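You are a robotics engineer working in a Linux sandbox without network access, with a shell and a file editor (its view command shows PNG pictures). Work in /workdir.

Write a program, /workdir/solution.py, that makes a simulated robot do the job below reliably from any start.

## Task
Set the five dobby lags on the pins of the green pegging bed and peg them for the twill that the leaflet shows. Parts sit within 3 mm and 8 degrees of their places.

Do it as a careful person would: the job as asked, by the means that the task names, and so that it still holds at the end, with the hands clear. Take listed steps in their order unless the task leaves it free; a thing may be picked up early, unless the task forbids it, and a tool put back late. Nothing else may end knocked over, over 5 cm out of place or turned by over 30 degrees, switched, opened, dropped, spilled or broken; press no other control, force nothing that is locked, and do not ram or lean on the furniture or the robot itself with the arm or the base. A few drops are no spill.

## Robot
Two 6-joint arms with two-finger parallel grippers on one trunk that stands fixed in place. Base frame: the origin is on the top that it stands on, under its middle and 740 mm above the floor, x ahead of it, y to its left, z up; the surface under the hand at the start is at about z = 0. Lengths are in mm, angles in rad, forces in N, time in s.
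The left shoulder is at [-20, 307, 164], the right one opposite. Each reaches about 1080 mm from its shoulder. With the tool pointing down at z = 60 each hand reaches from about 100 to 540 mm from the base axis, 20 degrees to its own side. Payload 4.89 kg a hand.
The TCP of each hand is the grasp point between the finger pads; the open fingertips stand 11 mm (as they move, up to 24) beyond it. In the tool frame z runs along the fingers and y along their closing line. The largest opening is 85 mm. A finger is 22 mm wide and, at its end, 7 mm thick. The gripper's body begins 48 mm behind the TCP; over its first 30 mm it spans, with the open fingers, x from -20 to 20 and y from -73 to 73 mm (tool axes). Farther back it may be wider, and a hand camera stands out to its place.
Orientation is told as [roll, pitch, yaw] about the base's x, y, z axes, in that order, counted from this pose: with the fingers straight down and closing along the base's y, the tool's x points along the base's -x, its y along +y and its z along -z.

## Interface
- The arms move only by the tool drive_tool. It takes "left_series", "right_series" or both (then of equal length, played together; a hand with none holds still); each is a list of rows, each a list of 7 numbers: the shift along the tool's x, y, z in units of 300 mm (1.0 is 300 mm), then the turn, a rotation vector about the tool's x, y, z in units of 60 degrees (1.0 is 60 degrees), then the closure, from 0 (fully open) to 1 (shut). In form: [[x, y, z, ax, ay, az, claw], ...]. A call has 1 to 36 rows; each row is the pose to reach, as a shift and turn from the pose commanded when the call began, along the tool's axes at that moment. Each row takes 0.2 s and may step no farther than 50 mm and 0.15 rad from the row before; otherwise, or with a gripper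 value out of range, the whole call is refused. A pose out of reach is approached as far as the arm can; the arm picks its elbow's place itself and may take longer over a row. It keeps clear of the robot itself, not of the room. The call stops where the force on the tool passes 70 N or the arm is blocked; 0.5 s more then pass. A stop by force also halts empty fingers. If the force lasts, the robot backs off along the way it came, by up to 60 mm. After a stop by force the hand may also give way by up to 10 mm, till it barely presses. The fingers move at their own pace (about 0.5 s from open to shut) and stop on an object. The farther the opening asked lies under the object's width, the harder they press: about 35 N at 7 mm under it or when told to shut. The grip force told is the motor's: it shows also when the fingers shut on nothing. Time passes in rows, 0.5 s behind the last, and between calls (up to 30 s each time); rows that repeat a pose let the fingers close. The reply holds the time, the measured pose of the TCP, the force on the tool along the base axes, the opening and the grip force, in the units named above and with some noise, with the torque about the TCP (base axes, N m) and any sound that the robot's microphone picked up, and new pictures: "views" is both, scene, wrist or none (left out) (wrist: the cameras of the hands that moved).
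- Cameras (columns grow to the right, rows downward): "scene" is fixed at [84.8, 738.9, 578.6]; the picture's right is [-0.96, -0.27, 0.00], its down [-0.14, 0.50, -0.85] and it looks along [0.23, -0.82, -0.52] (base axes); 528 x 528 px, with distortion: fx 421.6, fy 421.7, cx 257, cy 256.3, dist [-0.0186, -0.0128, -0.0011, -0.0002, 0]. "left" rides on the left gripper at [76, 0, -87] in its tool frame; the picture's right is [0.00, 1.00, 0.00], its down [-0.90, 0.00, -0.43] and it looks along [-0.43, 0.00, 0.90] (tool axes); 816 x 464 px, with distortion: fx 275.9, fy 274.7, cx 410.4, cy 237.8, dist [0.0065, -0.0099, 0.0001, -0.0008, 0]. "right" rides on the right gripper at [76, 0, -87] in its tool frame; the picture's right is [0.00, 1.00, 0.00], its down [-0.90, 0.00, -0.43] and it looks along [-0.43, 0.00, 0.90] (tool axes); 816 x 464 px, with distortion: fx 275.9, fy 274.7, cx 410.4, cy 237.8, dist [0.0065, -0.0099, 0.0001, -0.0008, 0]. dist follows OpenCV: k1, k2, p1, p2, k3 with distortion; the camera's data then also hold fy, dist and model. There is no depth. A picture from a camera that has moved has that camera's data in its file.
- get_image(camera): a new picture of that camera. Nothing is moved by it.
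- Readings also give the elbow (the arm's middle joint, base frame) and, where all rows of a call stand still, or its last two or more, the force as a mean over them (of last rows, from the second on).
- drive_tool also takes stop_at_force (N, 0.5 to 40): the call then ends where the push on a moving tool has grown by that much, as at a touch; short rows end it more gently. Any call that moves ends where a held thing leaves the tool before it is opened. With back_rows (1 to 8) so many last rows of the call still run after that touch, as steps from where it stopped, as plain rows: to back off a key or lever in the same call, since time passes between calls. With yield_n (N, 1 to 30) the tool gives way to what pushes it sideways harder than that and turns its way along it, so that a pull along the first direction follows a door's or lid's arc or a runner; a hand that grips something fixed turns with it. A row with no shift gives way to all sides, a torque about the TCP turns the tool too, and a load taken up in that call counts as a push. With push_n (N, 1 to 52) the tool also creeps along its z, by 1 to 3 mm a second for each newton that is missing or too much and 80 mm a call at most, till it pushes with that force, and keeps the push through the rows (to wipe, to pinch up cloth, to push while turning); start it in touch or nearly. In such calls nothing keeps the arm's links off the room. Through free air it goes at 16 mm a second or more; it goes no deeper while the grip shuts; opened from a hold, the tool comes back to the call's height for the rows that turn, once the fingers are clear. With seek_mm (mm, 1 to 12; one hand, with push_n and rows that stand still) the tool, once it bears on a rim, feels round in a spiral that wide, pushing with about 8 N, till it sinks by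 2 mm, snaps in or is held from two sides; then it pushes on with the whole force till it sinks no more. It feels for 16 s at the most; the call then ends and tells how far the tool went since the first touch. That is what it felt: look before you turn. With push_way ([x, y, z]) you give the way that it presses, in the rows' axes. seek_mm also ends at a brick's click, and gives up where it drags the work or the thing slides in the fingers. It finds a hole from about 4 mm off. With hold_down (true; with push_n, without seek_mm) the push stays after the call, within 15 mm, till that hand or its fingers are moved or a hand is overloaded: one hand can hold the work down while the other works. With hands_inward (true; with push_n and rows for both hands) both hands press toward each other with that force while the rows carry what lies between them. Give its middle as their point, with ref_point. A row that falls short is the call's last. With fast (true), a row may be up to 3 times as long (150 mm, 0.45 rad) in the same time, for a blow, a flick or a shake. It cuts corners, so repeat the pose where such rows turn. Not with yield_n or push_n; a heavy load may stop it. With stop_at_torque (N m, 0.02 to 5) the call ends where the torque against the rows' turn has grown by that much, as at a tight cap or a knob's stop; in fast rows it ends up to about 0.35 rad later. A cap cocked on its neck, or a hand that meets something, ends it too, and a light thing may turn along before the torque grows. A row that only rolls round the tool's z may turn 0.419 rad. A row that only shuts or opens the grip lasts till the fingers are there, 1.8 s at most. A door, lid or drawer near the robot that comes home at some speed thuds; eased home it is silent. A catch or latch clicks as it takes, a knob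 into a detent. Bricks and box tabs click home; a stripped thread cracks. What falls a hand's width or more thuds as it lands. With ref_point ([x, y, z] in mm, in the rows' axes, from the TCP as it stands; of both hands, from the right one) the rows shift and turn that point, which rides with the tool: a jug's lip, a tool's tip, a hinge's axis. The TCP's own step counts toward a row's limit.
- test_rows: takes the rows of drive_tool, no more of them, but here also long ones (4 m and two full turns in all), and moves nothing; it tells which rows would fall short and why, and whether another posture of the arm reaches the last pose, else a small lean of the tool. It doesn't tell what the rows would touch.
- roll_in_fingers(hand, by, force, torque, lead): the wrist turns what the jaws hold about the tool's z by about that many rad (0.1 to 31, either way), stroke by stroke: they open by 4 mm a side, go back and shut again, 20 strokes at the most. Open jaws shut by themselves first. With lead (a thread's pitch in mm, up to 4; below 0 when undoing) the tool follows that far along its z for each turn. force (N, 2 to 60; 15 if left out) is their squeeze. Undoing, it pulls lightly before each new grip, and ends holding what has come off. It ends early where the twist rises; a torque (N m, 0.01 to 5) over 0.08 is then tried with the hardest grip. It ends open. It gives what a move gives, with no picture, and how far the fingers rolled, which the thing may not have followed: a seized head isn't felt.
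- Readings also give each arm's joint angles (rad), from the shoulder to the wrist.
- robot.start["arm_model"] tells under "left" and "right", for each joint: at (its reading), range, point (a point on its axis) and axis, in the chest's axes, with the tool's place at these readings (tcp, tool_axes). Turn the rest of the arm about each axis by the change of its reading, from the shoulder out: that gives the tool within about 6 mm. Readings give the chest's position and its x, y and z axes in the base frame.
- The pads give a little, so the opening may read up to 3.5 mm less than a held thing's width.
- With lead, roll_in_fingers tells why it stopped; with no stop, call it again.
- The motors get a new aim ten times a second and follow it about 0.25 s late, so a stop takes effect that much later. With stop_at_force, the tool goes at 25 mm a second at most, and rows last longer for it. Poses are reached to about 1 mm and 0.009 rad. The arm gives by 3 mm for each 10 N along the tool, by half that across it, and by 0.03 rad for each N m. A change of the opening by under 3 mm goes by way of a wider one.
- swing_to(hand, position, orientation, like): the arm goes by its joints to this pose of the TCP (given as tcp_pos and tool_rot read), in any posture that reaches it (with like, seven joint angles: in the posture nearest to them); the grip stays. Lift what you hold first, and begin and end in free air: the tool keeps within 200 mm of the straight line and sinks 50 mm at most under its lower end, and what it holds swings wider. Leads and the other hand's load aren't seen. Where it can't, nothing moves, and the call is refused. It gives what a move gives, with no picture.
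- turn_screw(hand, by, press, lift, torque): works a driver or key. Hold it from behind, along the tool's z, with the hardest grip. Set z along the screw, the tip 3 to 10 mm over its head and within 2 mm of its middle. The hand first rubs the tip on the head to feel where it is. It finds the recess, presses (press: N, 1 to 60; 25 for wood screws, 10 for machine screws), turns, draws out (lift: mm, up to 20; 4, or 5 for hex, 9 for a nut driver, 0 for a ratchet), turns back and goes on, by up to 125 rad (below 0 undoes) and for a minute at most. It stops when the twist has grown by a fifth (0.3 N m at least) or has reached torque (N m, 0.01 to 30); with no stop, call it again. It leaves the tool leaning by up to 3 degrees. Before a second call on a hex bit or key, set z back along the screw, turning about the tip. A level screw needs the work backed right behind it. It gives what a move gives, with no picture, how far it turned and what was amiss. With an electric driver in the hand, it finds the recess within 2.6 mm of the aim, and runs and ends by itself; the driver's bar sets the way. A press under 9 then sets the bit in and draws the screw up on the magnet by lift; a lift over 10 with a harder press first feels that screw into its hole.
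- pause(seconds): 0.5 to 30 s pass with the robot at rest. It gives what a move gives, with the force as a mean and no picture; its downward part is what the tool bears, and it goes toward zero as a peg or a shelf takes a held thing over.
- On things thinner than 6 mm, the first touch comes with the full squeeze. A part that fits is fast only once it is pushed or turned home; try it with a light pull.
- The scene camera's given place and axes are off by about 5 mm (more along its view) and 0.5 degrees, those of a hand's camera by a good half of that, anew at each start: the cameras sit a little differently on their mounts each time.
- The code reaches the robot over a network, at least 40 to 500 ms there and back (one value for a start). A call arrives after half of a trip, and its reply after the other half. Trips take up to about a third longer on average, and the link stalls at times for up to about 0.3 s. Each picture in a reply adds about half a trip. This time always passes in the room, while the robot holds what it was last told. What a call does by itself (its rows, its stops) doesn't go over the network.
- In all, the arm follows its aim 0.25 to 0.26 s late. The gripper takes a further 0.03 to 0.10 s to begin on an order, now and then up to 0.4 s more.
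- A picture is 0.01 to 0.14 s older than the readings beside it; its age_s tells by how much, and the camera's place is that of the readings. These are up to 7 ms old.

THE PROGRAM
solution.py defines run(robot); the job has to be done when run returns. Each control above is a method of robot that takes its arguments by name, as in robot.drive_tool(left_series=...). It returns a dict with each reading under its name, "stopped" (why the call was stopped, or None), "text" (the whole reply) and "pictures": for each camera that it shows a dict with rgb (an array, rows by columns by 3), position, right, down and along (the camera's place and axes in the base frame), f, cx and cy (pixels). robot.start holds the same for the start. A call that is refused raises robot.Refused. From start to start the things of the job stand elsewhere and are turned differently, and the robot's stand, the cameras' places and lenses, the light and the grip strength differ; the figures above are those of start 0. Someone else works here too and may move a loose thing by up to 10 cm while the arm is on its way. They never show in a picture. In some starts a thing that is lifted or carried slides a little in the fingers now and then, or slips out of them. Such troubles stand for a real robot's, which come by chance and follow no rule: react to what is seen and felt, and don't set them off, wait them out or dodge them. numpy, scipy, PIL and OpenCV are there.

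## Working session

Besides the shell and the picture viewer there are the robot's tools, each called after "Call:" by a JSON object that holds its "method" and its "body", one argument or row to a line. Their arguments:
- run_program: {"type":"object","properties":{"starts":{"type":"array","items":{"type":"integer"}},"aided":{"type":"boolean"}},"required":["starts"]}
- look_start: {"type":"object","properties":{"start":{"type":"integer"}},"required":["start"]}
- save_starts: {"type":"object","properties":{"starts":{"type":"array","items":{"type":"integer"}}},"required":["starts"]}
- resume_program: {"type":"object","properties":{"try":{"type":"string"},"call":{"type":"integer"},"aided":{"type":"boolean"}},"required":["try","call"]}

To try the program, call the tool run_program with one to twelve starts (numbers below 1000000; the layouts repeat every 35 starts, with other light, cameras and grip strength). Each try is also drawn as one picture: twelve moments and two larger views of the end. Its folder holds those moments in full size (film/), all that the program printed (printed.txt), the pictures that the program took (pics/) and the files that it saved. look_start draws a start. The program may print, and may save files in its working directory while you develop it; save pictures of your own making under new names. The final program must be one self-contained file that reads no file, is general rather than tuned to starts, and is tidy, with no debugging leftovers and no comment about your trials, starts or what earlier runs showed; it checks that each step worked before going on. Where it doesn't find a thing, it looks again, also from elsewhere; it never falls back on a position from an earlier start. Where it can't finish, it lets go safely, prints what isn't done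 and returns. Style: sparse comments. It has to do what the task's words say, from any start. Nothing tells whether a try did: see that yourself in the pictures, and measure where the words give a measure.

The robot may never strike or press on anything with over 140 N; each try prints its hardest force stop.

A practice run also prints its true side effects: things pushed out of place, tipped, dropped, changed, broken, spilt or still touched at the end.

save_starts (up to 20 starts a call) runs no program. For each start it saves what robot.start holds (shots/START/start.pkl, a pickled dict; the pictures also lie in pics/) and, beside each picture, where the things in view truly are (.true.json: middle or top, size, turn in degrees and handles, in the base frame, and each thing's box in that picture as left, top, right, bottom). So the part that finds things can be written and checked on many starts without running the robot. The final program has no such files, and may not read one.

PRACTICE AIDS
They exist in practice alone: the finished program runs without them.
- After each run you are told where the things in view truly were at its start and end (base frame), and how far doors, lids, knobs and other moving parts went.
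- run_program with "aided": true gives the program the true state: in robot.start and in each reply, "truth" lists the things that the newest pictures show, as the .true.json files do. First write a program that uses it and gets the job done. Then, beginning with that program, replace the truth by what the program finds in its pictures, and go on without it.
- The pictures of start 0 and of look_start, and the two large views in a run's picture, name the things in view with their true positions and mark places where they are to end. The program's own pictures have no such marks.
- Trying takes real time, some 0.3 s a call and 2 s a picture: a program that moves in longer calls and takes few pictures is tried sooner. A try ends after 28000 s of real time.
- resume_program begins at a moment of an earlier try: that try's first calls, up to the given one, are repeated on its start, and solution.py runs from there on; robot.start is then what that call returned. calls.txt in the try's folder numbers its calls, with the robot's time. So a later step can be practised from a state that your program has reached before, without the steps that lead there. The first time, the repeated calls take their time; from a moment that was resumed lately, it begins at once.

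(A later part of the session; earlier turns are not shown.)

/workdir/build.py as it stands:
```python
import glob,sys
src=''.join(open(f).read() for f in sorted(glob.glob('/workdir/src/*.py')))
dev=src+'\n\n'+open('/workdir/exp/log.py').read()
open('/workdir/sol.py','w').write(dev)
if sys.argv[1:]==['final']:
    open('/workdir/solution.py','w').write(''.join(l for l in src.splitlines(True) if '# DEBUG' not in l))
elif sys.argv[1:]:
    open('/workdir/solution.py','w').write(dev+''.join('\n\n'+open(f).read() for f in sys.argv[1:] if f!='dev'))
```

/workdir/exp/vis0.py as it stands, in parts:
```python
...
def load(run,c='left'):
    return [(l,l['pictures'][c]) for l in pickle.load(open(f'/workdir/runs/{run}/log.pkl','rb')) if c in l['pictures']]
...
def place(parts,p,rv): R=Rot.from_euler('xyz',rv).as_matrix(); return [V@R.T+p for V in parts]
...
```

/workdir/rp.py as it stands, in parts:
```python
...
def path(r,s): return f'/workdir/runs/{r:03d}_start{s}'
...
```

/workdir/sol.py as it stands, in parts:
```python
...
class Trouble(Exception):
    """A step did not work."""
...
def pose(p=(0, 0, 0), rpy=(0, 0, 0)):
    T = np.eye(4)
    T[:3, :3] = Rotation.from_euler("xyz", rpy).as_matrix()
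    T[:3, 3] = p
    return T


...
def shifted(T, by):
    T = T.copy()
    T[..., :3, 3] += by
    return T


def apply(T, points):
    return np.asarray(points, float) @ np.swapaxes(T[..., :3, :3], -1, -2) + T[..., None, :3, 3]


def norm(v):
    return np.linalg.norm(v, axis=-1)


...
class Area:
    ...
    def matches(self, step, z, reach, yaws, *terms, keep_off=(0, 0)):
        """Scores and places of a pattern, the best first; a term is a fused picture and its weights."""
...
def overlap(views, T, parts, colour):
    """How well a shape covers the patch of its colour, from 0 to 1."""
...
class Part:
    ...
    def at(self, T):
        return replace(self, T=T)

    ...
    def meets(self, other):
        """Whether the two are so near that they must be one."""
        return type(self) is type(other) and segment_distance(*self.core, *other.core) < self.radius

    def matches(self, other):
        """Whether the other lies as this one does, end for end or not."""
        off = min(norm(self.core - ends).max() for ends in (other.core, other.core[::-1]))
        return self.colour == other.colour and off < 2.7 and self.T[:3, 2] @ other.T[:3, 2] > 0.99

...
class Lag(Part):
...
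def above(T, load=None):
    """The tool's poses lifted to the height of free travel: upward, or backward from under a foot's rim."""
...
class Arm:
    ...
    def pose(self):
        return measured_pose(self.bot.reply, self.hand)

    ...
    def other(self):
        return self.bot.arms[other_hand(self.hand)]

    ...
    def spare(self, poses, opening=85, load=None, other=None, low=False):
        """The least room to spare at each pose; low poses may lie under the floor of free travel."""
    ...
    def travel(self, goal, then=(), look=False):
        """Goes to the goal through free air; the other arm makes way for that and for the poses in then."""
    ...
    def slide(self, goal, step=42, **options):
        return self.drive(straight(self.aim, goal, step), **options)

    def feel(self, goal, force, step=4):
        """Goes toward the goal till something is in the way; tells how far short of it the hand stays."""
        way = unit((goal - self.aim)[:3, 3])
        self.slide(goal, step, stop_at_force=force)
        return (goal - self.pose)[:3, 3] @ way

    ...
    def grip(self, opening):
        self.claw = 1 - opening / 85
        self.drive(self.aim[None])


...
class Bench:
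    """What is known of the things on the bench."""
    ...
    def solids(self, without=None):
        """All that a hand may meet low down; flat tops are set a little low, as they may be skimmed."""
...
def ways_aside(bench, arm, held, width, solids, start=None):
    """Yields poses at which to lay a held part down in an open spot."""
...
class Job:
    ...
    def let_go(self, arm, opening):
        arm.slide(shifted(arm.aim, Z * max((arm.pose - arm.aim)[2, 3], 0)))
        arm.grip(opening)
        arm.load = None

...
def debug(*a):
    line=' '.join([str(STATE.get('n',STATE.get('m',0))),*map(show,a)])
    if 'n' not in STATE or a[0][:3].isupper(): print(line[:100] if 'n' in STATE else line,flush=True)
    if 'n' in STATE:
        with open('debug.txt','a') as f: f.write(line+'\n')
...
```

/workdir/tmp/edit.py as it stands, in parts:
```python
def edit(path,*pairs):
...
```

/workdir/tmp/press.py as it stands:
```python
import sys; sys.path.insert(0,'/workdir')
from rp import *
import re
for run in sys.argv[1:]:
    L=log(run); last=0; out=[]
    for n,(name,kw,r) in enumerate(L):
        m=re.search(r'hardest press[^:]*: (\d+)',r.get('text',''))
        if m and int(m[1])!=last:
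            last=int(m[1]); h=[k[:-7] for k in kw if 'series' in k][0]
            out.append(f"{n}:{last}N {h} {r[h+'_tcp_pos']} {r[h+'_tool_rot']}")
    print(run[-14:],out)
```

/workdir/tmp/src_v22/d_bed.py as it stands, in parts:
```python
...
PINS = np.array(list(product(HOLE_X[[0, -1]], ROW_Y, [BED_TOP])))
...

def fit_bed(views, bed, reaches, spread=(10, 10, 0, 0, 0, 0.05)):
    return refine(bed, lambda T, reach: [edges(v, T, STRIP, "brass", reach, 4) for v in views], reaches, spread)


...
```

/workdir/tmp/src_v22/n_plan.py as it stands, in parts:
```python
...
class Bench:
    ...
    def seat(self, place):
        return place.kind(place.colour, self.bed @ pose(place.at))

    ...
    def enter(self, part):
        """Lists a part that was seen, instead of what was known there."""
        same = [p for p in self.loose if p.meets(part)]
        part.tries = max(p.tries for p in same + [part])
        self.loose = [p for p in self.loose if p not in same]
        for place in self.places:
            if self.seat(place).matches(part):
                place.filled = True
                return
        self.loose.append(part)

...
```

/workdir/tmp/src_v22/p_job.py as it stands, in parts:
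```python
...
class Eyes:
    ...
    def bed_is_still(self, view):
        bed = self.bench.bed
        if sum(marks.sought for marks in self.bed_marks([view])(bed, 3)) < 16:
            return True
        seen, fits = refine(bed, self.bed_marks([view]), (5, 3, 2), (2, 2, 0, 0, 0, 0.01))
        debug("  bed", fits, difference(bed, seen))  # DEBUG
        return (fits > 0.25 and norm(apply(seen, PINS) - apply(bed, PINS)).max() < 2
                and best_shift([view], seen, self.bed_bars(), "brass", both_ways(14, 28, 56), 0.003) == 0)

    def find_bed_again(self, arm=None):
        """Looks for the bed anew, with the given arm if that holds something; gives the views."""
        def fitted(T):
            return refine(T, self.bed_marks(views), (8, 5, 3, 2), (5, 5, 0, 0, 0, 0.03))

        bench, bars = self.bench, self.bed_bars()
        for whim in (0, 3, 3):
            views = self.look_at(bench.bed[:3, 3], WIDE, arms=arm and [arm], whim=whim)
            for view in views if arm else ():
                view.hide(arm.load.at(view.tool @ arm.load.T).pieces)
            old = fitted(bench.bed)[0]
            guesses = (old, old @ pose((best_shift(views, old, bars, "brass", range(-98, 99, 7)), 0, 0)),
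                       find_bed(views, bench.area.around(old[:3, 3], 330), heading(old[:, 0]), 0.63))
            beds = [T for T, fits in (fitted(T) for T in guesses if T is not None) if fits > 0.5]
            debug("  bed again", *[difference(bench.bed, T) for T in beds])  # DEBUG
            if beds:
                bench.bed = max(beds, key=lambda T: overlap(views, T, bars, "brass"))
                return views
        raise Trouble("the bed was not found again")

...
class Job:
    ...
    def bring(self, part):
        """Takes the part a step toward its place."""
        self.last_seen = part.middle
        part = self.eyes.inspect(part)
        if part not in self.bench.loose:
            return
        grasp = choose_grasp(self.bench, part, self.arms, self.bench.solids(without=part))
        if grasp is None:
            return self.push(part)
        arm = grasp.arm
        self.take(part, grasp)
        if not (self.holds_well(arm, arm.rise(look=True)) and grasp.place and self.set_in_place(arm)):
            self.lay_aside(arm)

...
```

View /workdir/tmp/o.png

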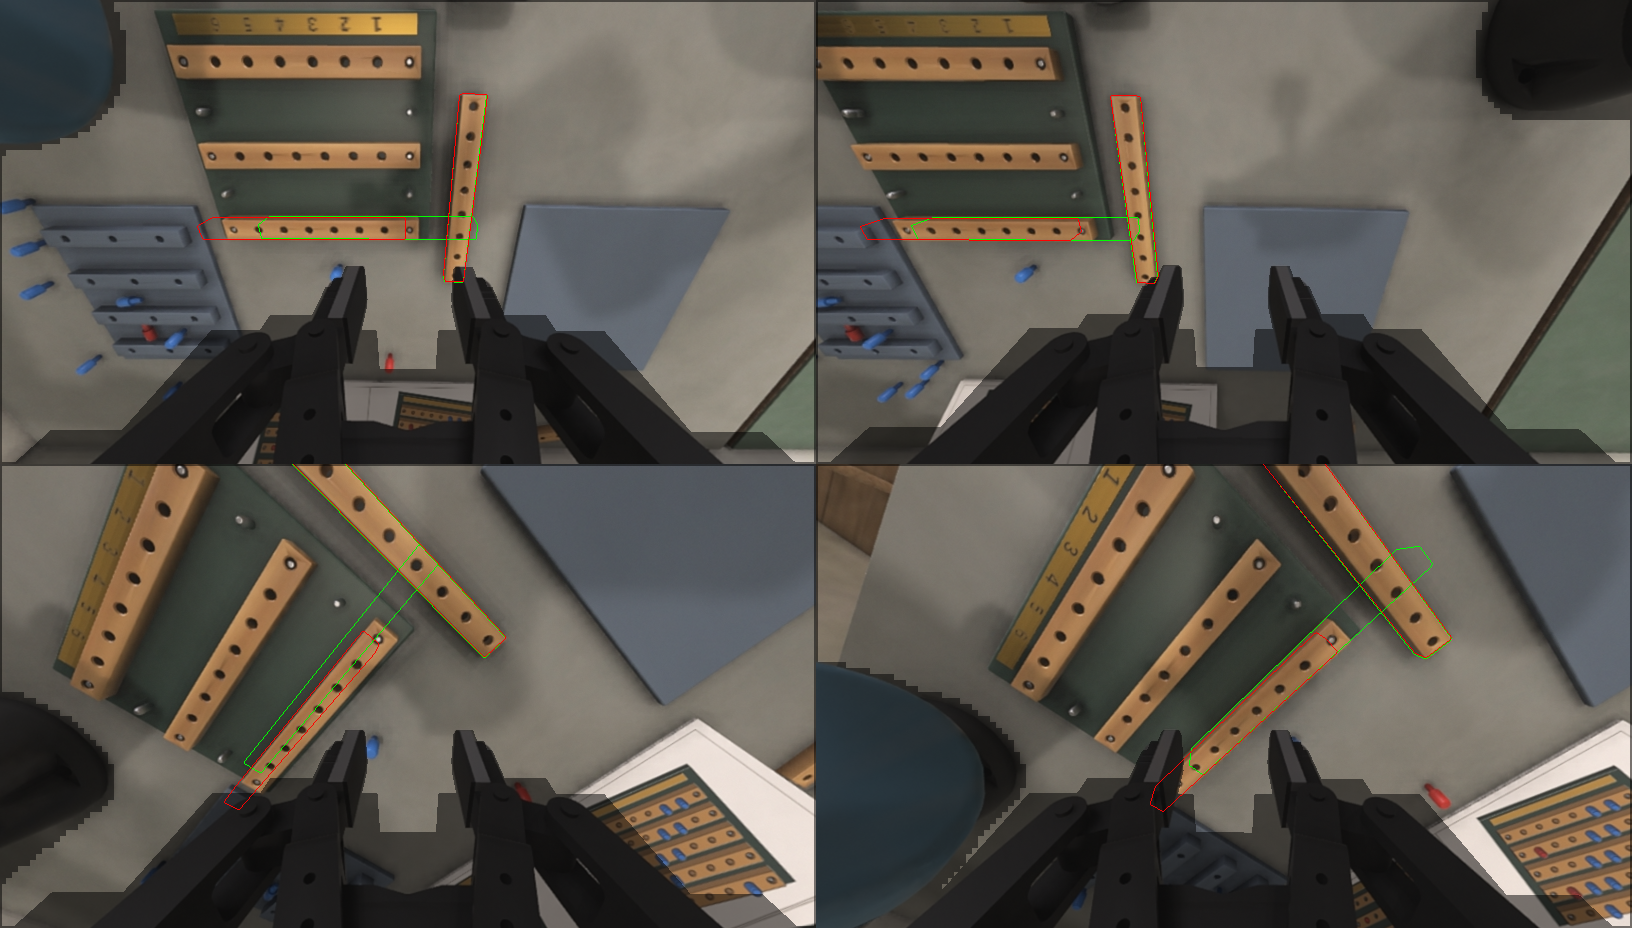

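```bash
cd /workdir && python3 - <<'E'
import sys; sys.path.insert(0,'tmp')
from edit import edit
edit('src/n_plan.py',
('''            if self.seat(place).matches(part):
''','''            if self.seat(place).matches(part) or (place.filled and self.seat(place).meets(part)):
'''))
edit('src/d_bed.py',
('''def fit_bed(''','''def same_bed(A, B):
    return norm(apply(A, PINS) - apply(B, PINS)).max() < 2.2


def fit_bed('''))
edit('src/p_job.py',
('''        if part not in self.bench.loose:
            return
''','''        if part not in self.bench.loose or norm(part.middle - self.last_seen) > 20:
            return
'''),
('''        return (fits > 0.25 and norm(apply(seen, PINS) - apply(bed, PINS)).max() < 2
''','''        return (fits > 0.25 and same_bed(bed, seen)
'''),
('''                bench.bed = max(beds, key=lambda T: overlap(views, T, bars, "brass"))
''','''                bed = max(beds, key=lambda T: overlap(views, T, bars, "brass"))
                bench.bed = bench.bed if same_bed(bench.bed, bed) else bed
'''))
E
cat > exp/drop.py <<'E'
PEG_DROPS, LAG_DROPS = 4, 0
real_run = run
def run(robot):
    rng = np.random.default_rng(int(abs(robot.start['left_tcp_pos'][0] * 10)))
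    budget = {Lag: LAG_DROPS, Peg: PEG_DROPS}
    real = Job.insert
    def insert(self, arm, stop, seek):
        kind = type(arm.load)
        if budget[kind] and rng.random() < (0.45 if kind is Peg else 0.5):
            goal = shifted(arm.aim, rng.uniform(-45, 45, 3) * (1, 1, 0) + rng.uniform(0, 25) * Z)
            if kind is Lag:
                goal[:3, :3] = pose(rpy=(0, 0, rng.uniform(-0.8, 0.8)))[:3, :3] @ goal[:3, :3]
            if arm.spare(goal[None], 30, arm.load, arm.other.links)[0] > 0:
                budget[kind] -= 1
                arm.slide(goal)
                arm.grip(arm.load.width + 8); arm.grip(0)
                debug("DROP", kind.__name__, np.linalg.inv(self.bench.bed) @ arm.pose)
                self.bed_in_doubt = False
                raise Trouble("dropped")
        return real(self, arm, stop, seek)
    Job.insert = insert
    real_run(robot)
E
python3 build.py exp/drop.py
```

```text
(no output)
```

Call:
{"method": "run_program", "body": {
  "starts": [221,222,223,224],
  "aided": true
}}

```text
start 221: the program ran to its end; ended at 1145 s after 465 calls; force stops 0; side effects: none; picture: runs/023_start221/film.png
truly, at the start (base frame, mm): pegging bed middle [339.0, -18.0, 16.0], turned -177.0 degrees; wooden lag middle [220.0, 257.0, 13.0], turned -90.0 degrees; wooden lag middle [86.0, 218.0, 8.0], turned 120.0 degrees; wooden lag middle [365.0, 280.0, 17.0], turned -90.0 degrees; wooden lag middle [419.0, 280.0, 17.0], turned -90.0 degrees; wooden lag middle [525.0, 381.0, 8.0], turned 107.0 degrees; blue dobby peg middle [511.0, -217.0, 16.0], turned -62.0 degrees; blue dobby peg middle [497.0, -354.0, 16.0], turned -103.0 degrees; blue dobby peg middle [523.0, -396.0, 16.0], turned 8.0 degrees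; blue dobby peg middle [169.0, -137.0, 16.0], turned 81.0 degrees; red dobby peg middle [220.0, -158.0, 16.0], turned 115.0 degrees; blue dobby peg middle [230.0, -369.0, 16.0], turned 178.0 degrees; blue dobby peg middle [510.0, -85.0, 16.0], turned -152.0 degrees; blue dobby peg middle [167.0, -180.0, 16.0], turned 71.0 degrees; blue dobby peg middle [294.0, -388.0, 25.0], turned -76.0 degrees; red dobby peg middle [226.0, -195.0, 16.0], turned -11.0 degrees
truly, at the end (base frame, mm): pegging bed middle [339.0, -18.0, 16.0], turned -177.0 degrees; wooden lag middle [344.0, -108.0, 24.0], turned -177.0 degrees; wooden lag middle [337.0, 11.0, 24.0], turned 3.0 degrees; wooden lag middle [336.0, 51.0, 24.0], turned -177.0 degrees; wooden lag middle [339.0, -28.0, 24.0], turned -177.0 degrees; wooden lag middle [341.0, -69.0, 24.0], turned 3.0 degrees; blue dobby peg middle [414.0, -104.0, 35.0], turned -45.0 degrees; blue dobby peg middle [325.0, -29.0, 35.0], turned -55.0 degrees; blue dobby peg middle [354.0, -27.0, 35.0], turned 42.0 degrees; blue dobby peg middle [302.0, -110.0, 35.0], turned 78.0 degrees; red dobby peg middle [271.0, -72.0, 35.0], turned -42.0 degrees; blue dobby peg middle [351.0, 11.0, 35.0], turned -162.0 degrees; blue dobby peg middle [378.0, 53.0, 35.0], turned 167.0 degrees; blue dobby peg middle [328.0, -69.0, 35.0], turned 75.0 degrees; blue dobby peg middle [379.0, 13.0, 35.0], turned -42.0 degrees; red dobby peg middle [267.0, 7.0, 35.0], turned -12.0 degrees
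77 TROUBLE it slipped from the fingers stopped in row 8 (right hand): the held thing left the tool; 
161 DROP Peg <-6.4 -68.8 124.3 tilt 180 yaw -150.0>
161 TROUBLE dropped None
180 DROP Peg <-18.2 -40.7 125.7 tilt 180 yaw -150.4>
180 TROUBLE dropped None
188 TROUBLE there is no room to take it None
194 TROUBLE there is no room to take it None
213 DROP Peg <-47.5 63.6 131.2 tilt 180 yaw 29.9>
213 TROUBLE dropped None
232 DROP Peg <34.5 79.1 117.2 tilt 180 yaw 44.8>
232 TROUBLE dropped None
258 TROUBLE there is no room to take it None
265 TROUBLE there is no room to take it None
433 PUSH left 29 <339.4 52.4 43.1 tilt 180 yaw 2.9> [99.9 5.1 -0.00]
The lags are set and pegged.

start 222: the program ran to its end; ended at 1220 s after 513 calls; force stops 0; side effects: none; picture: runs/023_start222/film.png
truly, at the start (base frame, mm): pegging bed middle [377.0, -11.0, 16.0], turned 5.0 degrees; wooden lag middle [214.0, 351.0, 15.0], turned -136.0 degrees; wooden lag middle [111.0, -46.0, 8.0], turned -105.0 degrees; wooden lag middle [344.0, 376.0, 17.0], turned -103.0 degrees; wooden lag middle [412.0, 288.0, 17.0], turned -96.0 degrees; wooden lag middle [494.0, 347.0, 17.0], turned 70.0 degrees; blue dobby peg middle [362.0, -355.0, 15.0], turned -105.0 degrees; blue dobby peg middle [359.0, -305.0, 25.0], turned -58.0 degrees; blue dobby peg middle [275.0, -400.0, 11.0], turned -178.0 degrees; blue dobby peg middle [275.0, -207.0, 25.0], turned 66.0 degrees; red dobby peg middle [528.0, -395.0, 16.0], turned 134.0 degrees; blue dobby peg middle [217.0, -210.0, 16.0], turned 1.0 degrees; blue dobby peg middle [215.0, -258.0, 16.0], turned 0.0 degrees; blue dobby peg middle [513.0, -330.0, 16.0], turned -94.0 degrees; blue dobby peg middle [215.0, -136.0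, 16.0], turned -70.0 degrees; red dobby peg middle [329.0, -433.0, 16.0], turned -177.0 degrees
truly, at the end (base frame, mm): pegging bed middle [377.0, -11.0, 16.0], turned 5.0 degrees; wooden lag middle [373.0, 40.0, 24.0], turned 5.0 degrees; wooden lag middle [380.0, -39.0, 24.0], turned -175.0 degrees; wooden lag middle [383.0, -80.0, 24.0], turned -175.0 degrees; wooden lag middle [369.0, 79.0, 24.0], turned -175.0 degrees; wooden lag middle [377.0, 0.0, 24.0], turned 5.0 degrees; blue dobby peg middle [387.0, 42.0, 35.0], turned 141.0 degrees; blue dobby peg middle [411.0, 83.0, 35.0], turned 126.0 degrees; blue dobby peg middle [299.0, 73.0, 35.0], turned -160.0 degrees; blue dobby peg middle [313.0, -86.0, 35.0], turned 87.0 degrees; red dobby peg middle [450.0, -33.0, 35.0], turned -175.0 degrees; blue dobby peg middle [363.0, -2.0, 35.0], turned 21.0 degrees; blue dobby peg middle [415.0, 44.0, 35.0], turned 55.0 degrees; blue dobby peg middle [391.0, 1.0, 35.0], turned -90.0 degrees; blue dobby peg middle [367.0, -41.0, 35.0], turned -79.0 degrees; red dobby peg middle [443.0, 47.0, 35.0], turned -110.0 degrees
99 TROUBLE it slipped from the fingers stopped in row 8 (right hand): the held thing left the tool; 
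200 DROP Peg <-8.0 -94.0 119.9 tilt 180 yaw -164.8>
200 TROUBLE dropped None
235 DROP Peg <-49.3 -41.3 129.1 tilt 180 yaw -150.2>
235 TROUBLE dropped None
302 DROP Peg <34.4 53.1 118.4 tilt 180 yaw 150.1>
302 TROUBLE dropped None
321 DROP Peg <85.7 76.3 114.1 tilt 180 yaw 150.3>
321 TROUBLE dropped None
467 SEARCH
The lags are set and pegged.

start 223: the program ran to its end; ended at 757 s after 409 calls; force stops 0; side effects: none; picture: runs/023_start223/film.png
truly, at the start (base frame, mm): pegging bed middle [295.0, 40.0, 16.0], turned -90.0 degrees; wooden lag middle [74.0, 168.0, 8.0], turned 89.0 degrees; wooden lag middle [272.0, 334.0, 17.0], turned -90.0 degrees; wooden lag middle [326.0, 333.0, 17.0], turned -90.0 degrees; wooden lag middle [445.0, 78.0, 8.0], turned 86.0 degrees; wooden lag middle [508.0, 365.0, 13.0], turned -62.0 degrees; blue dobby peg middle [163.0, -73.0, 16.0], turned 82.0 degrees; blue dobby peg middle [257.0, -285.0, 25.0], turned -157.0 degrees; blue dobby peg middle [119.0, -48.0, 16.0], turned -88.0 degrees; blue dobby peg middle [370.0, -310.0, 25.0], turned 25.0 degrees; red dobby peg middle [494.0, -212.0, 16.0], turned 25.0 degrees; blue dobby peg middle [357.0, -161.0, 25.0], turned 176.0 degrees; blue dobby peg middle [325.0, -157.0, 25.0], turned -112.0 degrees; blue dobby peg middle [145.0, 97.0, 16.0], turned -64.0 degrees; blue dobby peg middle [236.0, -127.0, 16.0], turned 78.0 degrees; red dobby peg middle [376.0, -371.0, 16.0], turned 14.0 degrees
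truly, at the end (base frame, mm): pegging bed middle [295.0, 40.0, 16.0], turned -90.0 degrees; wooden lag middle [266.0, 40.0, 24.0], turned 90.0 degrees; wooden lag middle [226.0, 39.0, 24.0], turned -90.0 degrees; wooden lag middle [347.0, 39.0, 24.0], turned -90.0 degrees; wooden lag middle [307.0, 41.0, 24.0], turned 90.0 degrees; wooden lag middle [385.0, 41.0, 24.0], turned -90.0 degrees; blue dobby peg middle [265.0, 54.0, 35.0], turned 81.0 degrees; blue dobby peg middle [307.0, 55.0, 35.0], turned 106.0 degrees; blue dobby peg middle [266.0, 82.0, 35.0], turned -58.0 degrees; blue dobby peg middle [385.0, -1.0, 35.0], turned 70.0 degrees; red dobby peg middle [347.0, -31.0, 35.0], turned 55.0 degrees; blue dobby peg middle [226.0, 109.0, 35.0], turned 14.0 degrees; blue dobby peg middle [347.0, -3.0, 35.0], turned -96.0 degrees; blue dobby peg middle [226.0, 81.0, 35.0], turned -79.0 degrees; blue dobby peg middle [306.0, 27.0, 35.0], turned 92.0 degrees; red dobby peg middle [266.0, -29.0, 35.0], turned 74.0 degrees
152 DROP Peg <22.0 96.9 120.0 tilt 180 yaw -179.9>
152 TROUBLE dropped None
170 DROP Peg <21.0 99.0 131.0 tilt 180 yaw 179.9>
170 TROUBLE dropped None
188 DROP Peg <64.0 135.4 110.0 tilt 179 yaw 179.9>
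188 TROUBLE dropped None
222 DROP Peg <14.9 53.8 119.2 tilt 180 yaw -75.2>
222 TROUBLE dropped None
The lags are set and pegged.

start 224: the program ran to its end; ended at 954 s after 455 calls; force stops 0; side effects: none; picture: runs/023_start224/film.png
truly, at the start (base frame, mm): pegging bed middle [233.0, -11.0, 16.0], turned 77.0 degrees; wooden lag middle [169.0, 272.0, 13.0], turned -126.0 degrees; wooden lag middle [304.0, 275.0, 17.0], turned -90.0 degrees; wooden lag middle [358.0, 275.0, 17.0], turned -90.0 degrees; wooden lag middle [412.0, 275.0, 17.0], turned -90.0 degrees; wooden lag middle [605.0, 340.0, 8.0], turned 101.0 degrees; blue dobby peg middle [477.0, -446.0, 16.0], turned 147.0 degrees; blue dobby peg middle [494.0, -256.0, 16.0], turned -24.0 degrees; blue dobby peg middle [307.0, -261.0, 15.0], turned -86.0 degrees; blue dobby peg middle [471.0, -413.0, 16.0], turned -165.0 degrees; red dobby peg middle [348.0, -191.0, 16.0], turned 120.0 degrees; blue dobby peg middle [536.0, -301.0, 16.0], turned 53.0 degrees; blue dobby peg middle [318.0, -473.0, 6.0], turned 0.0 degrees; red dobby peg middle [408.0, -195.0, 16.0], turned 87.0 degrees; peg plan leaflet middle [643.0, -36.0, 133.0], turned -89.0 degrees; peg rack middle [365.0, -300.0, 12.0], turned -90.0 degrees
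truly, at the end (base frame, mm): pegging bed middle [233.0, -11.0, 16.0], turned 77.0 degrees; wooden lag middle [261.0, -17.0, 24.0], turned -103.0 degrees; wooden lag middle [144.0, 9.0, 24.0], turned -103.0 degrees; wooden lag middle [184.0, 1.0, 24.0], turned -103.0 degrees; wooden lag middle [223.0, -8.0, 24.0], turned -103.0 degrees; wooden lag middle [300.0, -27.0, 24.0], turned 77.0 degrees; blue dobby peg middle [290.0, -68.0, 35.0], turned 7.0 degrees; blue dobby peg middle [220.0, -22.0, 35.0], turned 122.0 degrees; red dobby peg middle [278.0, 51.0, 35.0], turned 153.0 degrees; blue dobby peg middle [258.0, -30.0, 35.0], turned 101.0 degrees; blue dobby peg middle [225.0, 5.0, 35.0], turned -178.0 degrees; red dobby peg middle [200.0, 69.0, 35.0], turned 135.0 degrees; peg rack middle [365.0, -300.0, 12.0], turned -90.0 degrees
154 DROP Peg <-47.1 115.3 133.1 tilt 180 yaw -135.0>
154 TROUBLE dropped None
194 DROP Peg <-26.2 18.4 122.1 tilt 180 yaw 30.2>
194 TROUBLE dropped None
212 DROP Peg <-18.0 34.2 111.4 tilt 180 yaw 29.9>
212 TROUBLE dropped None
233 DROP Peg <88.8 14.7 115.6 tilt 180 yaw 165.1>
233 TROUBLE dropped None
343 TROUBLE there is no room to take it None
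349 TROUBLE there is no room to take it None
425 PUSH right 29 <182.9 -4.1 43.0 tilt 180 yaw -103.2> [-22.8 -97.4 -0.00]
The lags are set and pegged.
```

```bash
cd /workdir && cat > tmp/ends.py <<'E'
import sys,glob; sys.path.insert(0,'/workdir')
import cv2,numpy as np
ims=[]
for run in sys.argv[1:]:
    ps=sorted(glob.glob(run+'/pics/*_left.png')+glob.glob(run+'/pics/*_right.png'),key=lambda p:int(p.split('/')[-1].split('_')[0]))
    best=None
    for p in ps[-8:]:
        im=cv2.imread(p); f=im.astype(int); blue=((f[...,0]-f[...,2])>50).astype(np.uint8)
        n=cv2.connectedComponentsWithStats(blue)[2]; n=((n[:,4]>60)&(n[:,4]<700)).sum()
        best=(p,im)
    im=best[1][:330,130:686].copy(); cv2.putText(im,run.split('/')[-1],(5,20),0,.6,(255,255,255),2); ims.append(im)
while len(ims)%3: ims.append(ims[0]*0)
cv2.imwrite('tmp/o.png',np.vstack([np.hstack(ims[i:i+3]) for i in range(0,len(ims),3)]))
E
python3 tmp/ends.py runs/023* runs/022_start21[0-7]; python3 tmp/press.py runs/023*; awk '$1>=425 && $1<=455' runs/023_start221/debug.txt | cut -c1-150;  awk '$1>=315 && $1<=500' runs/023_start222/debug.txt | grep "inspect\|TROU\|SEA\|DROP" | cut -c1-150
```

```text
s/023_start221 []
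s/023_start222 []
s/023_start223 []
s/023_start224 []
425   in the blue peg in hole 5 of lag 4 3.14 [-0.7 -0.9 1.2] [0.10 -0.10 0.8] stopped in row 7 (right hand): the force on the tool changed by as much
428   bed 0.31 [0.46 -0.25 0.00 0.00 0.00 0.20]
428   check the blue peg in hole 5 of lag 4 
428   sits [0.6 0.24 -0.7] 0.90
433 inspect blue <368.7 34.3 21.3 tilt 90 yaw 0.0> 0.63
433 PUSH left 29 <339.4 52.4 43.1 tilt 180 yaw 2.9> [99.9 5.1 -0.00]
436   down 0.56 [0.00 0.00 0.7] [0.43 0.7 -0.6 -0.17 0.11 -0.24]
437   pushed -1.20 [0.5 0.10 -0.5]
443 inspect blue <500.4 44.3 6.5 tilt 90 yaw 0.0> 0.87
443 take left 2.91 30.50 12.50 <496.3 26.3 25.9 tilt 146 yaw 77.1> the blue peg in hole 2 of lag 1
444   hover 0.87 [0.06 -0.23 -0.36]
448   down -0.30 [-0.20 -0.40 1.9] [-0.05 0.6 0.33 -0.23 0.11 -0.08]
449   shut 12.20 [-0.5 -0.10 2.6]
450   slide 0.00 0.00
450   load 12.20 [-0.00 0.00 -0.00] TRUE [-0.14 -0.20 0.26] tilt 90
451   slide 0.00 0.00
451   load 12.20 [-0.00 0.00 -0.00] TRUE [0.9 0.01 0.07] tilt 1
451   bed 0.87 [0.40 0.18 0.00 0.00 0.00 -0.02]
454   near [-0.29 -0.25 -0.05 0.01 -0.07 0.08]
455   in the blue peg in hole 2 of lag 1 3.68 [0.46 -0.6 1.0] [0.8 0.7 0.20] stopped in row 7 (left hand): the force on the tool changed by as much as
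321 DROP Peg <85.7 76.3 114.1 tilt 180 yaw 150.3>
321 TROUBLE dropped None
329 inspect blue <512.8 -330.3 13.1 tilt 0 yaw 0.0> 0.87
345 inspect red <528.0 -395.1 13.2 tilt 0 yaw 0.0> 0.88
361 inspect red <328.6 -433.4 13.6 tilt 0 yaw 0.0> 0.89
380 inspect blue <359.4 -354.8 15.6 tilt 90 yaw 0.0> 0.88
399 inspect blue <276.2 -398.9 11.8 tilt 112 yaw 76.5> 0.91
414 inspect blue <340.2 247.5 15.8 tilt 90 yaw 0.0> 0.92
435 inspect blue <283.6 -163.5 6.4 tilt 90 yaw 0.0> 0.90
451 inspect blue <334.4 250.0 16.0 tilt 90 yaw 0.0> 0.93
467 SEARCH
475 inspect blue <504.2 -199.3 6.0 tilt 90 yaw 0.0> 0.88
487 inspect blue <345.5 253.3 15.7 tilt 90 yaw 0.0> 0.93
```

View /workdir/tmp/o.png

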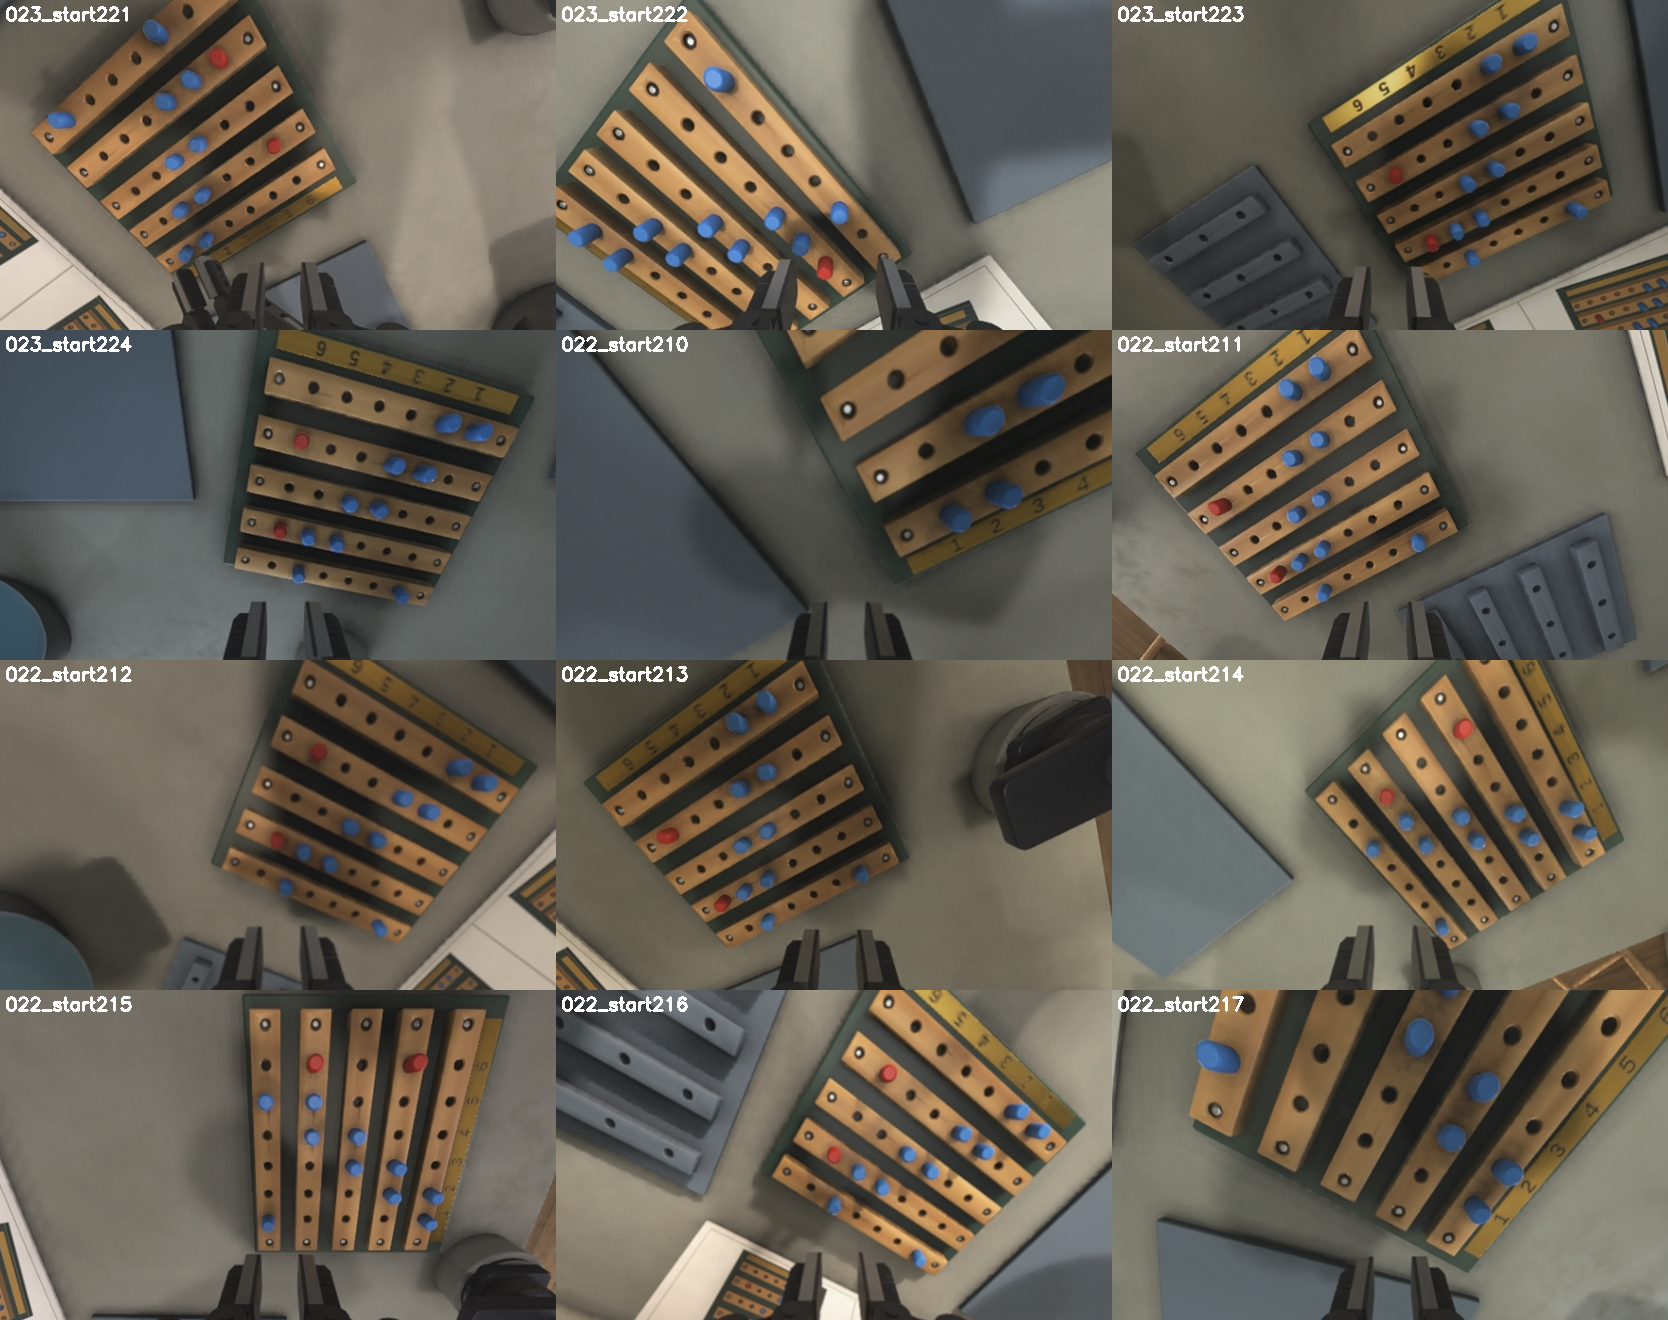

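```bash
cd /workdir && cat > exp/drop2.py <<'E'
real_run = run
def run(robot):
    rng = np.random.default_rng(int(abs(robot.start['left_tcp_pos'][0] * 10)))
    todo = [None, 'side', None, 'drop', None, 'drop', None, 'side']
    real = Job.insert
    def insert(self, arm, stop, seek):
        what = todo.pop(0) if todo and isinstance(arm.load, Lag) else None
        if what == 'drop':
            for _ in range(9):
                goal = shifted(arm.aim, rng.uniform(-45, 45, 3) * (1, 1, 0) + rng.uniform(0, 25) * Z)
                goal[:3, :3] = pose(rpy=(0, 0, rng.uniform(-0.6, 0.6)))[:3, :3] @ goal[:3, :3]
                if arm.spare(goal[None], 30, arm.load, arm.other.links)[0] > 0:
                    arm.slide(goal)
                    arm.grip(arm.load.width + 8); arm.grip(0)
                    debug("DROP", np.linalg.inv(self.bench.bed) @ arm.pose)
                    self.bed_in_doubt = False
                    raise Trouble("dropped")
        if what == 'side':
            roll = Lag.tipping_roll
            Lag.tipping_roll = lambda s: 1.12
            spot = next(ways_aside(self.bench, arm, arm.load, 24, self.bench.solids()), None)
            Lag.tipping_roll = roll
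            if spot is not None:
                arm.travel(above(spot.T, arm.load), [spot.T])
                arm.feel(shifted(spot.T, -2 * Z), 3, step=3)
                self.last_seen = arm.load.at(arm.pose @ arm.load.T).middle
                self.let_go(arm, 50)
                debug("SIDE", self.last_seen)
                self.bed_in_doubt = False
                raise Trouble("tipped")
        return real(self, arm, stop, seek)
    Job.insert = insert
    done = Bench.open_places
    def stop_after_lags(self, part):
        if all(p.filled for p in self.places[:5]): self.places = self.places[:5]
        return done(self, part)
    Bench.open_places = stop_after_lags
    real_run(robot)
E
python3 build.py exp/drop2.py
```

```text
(no output)
```

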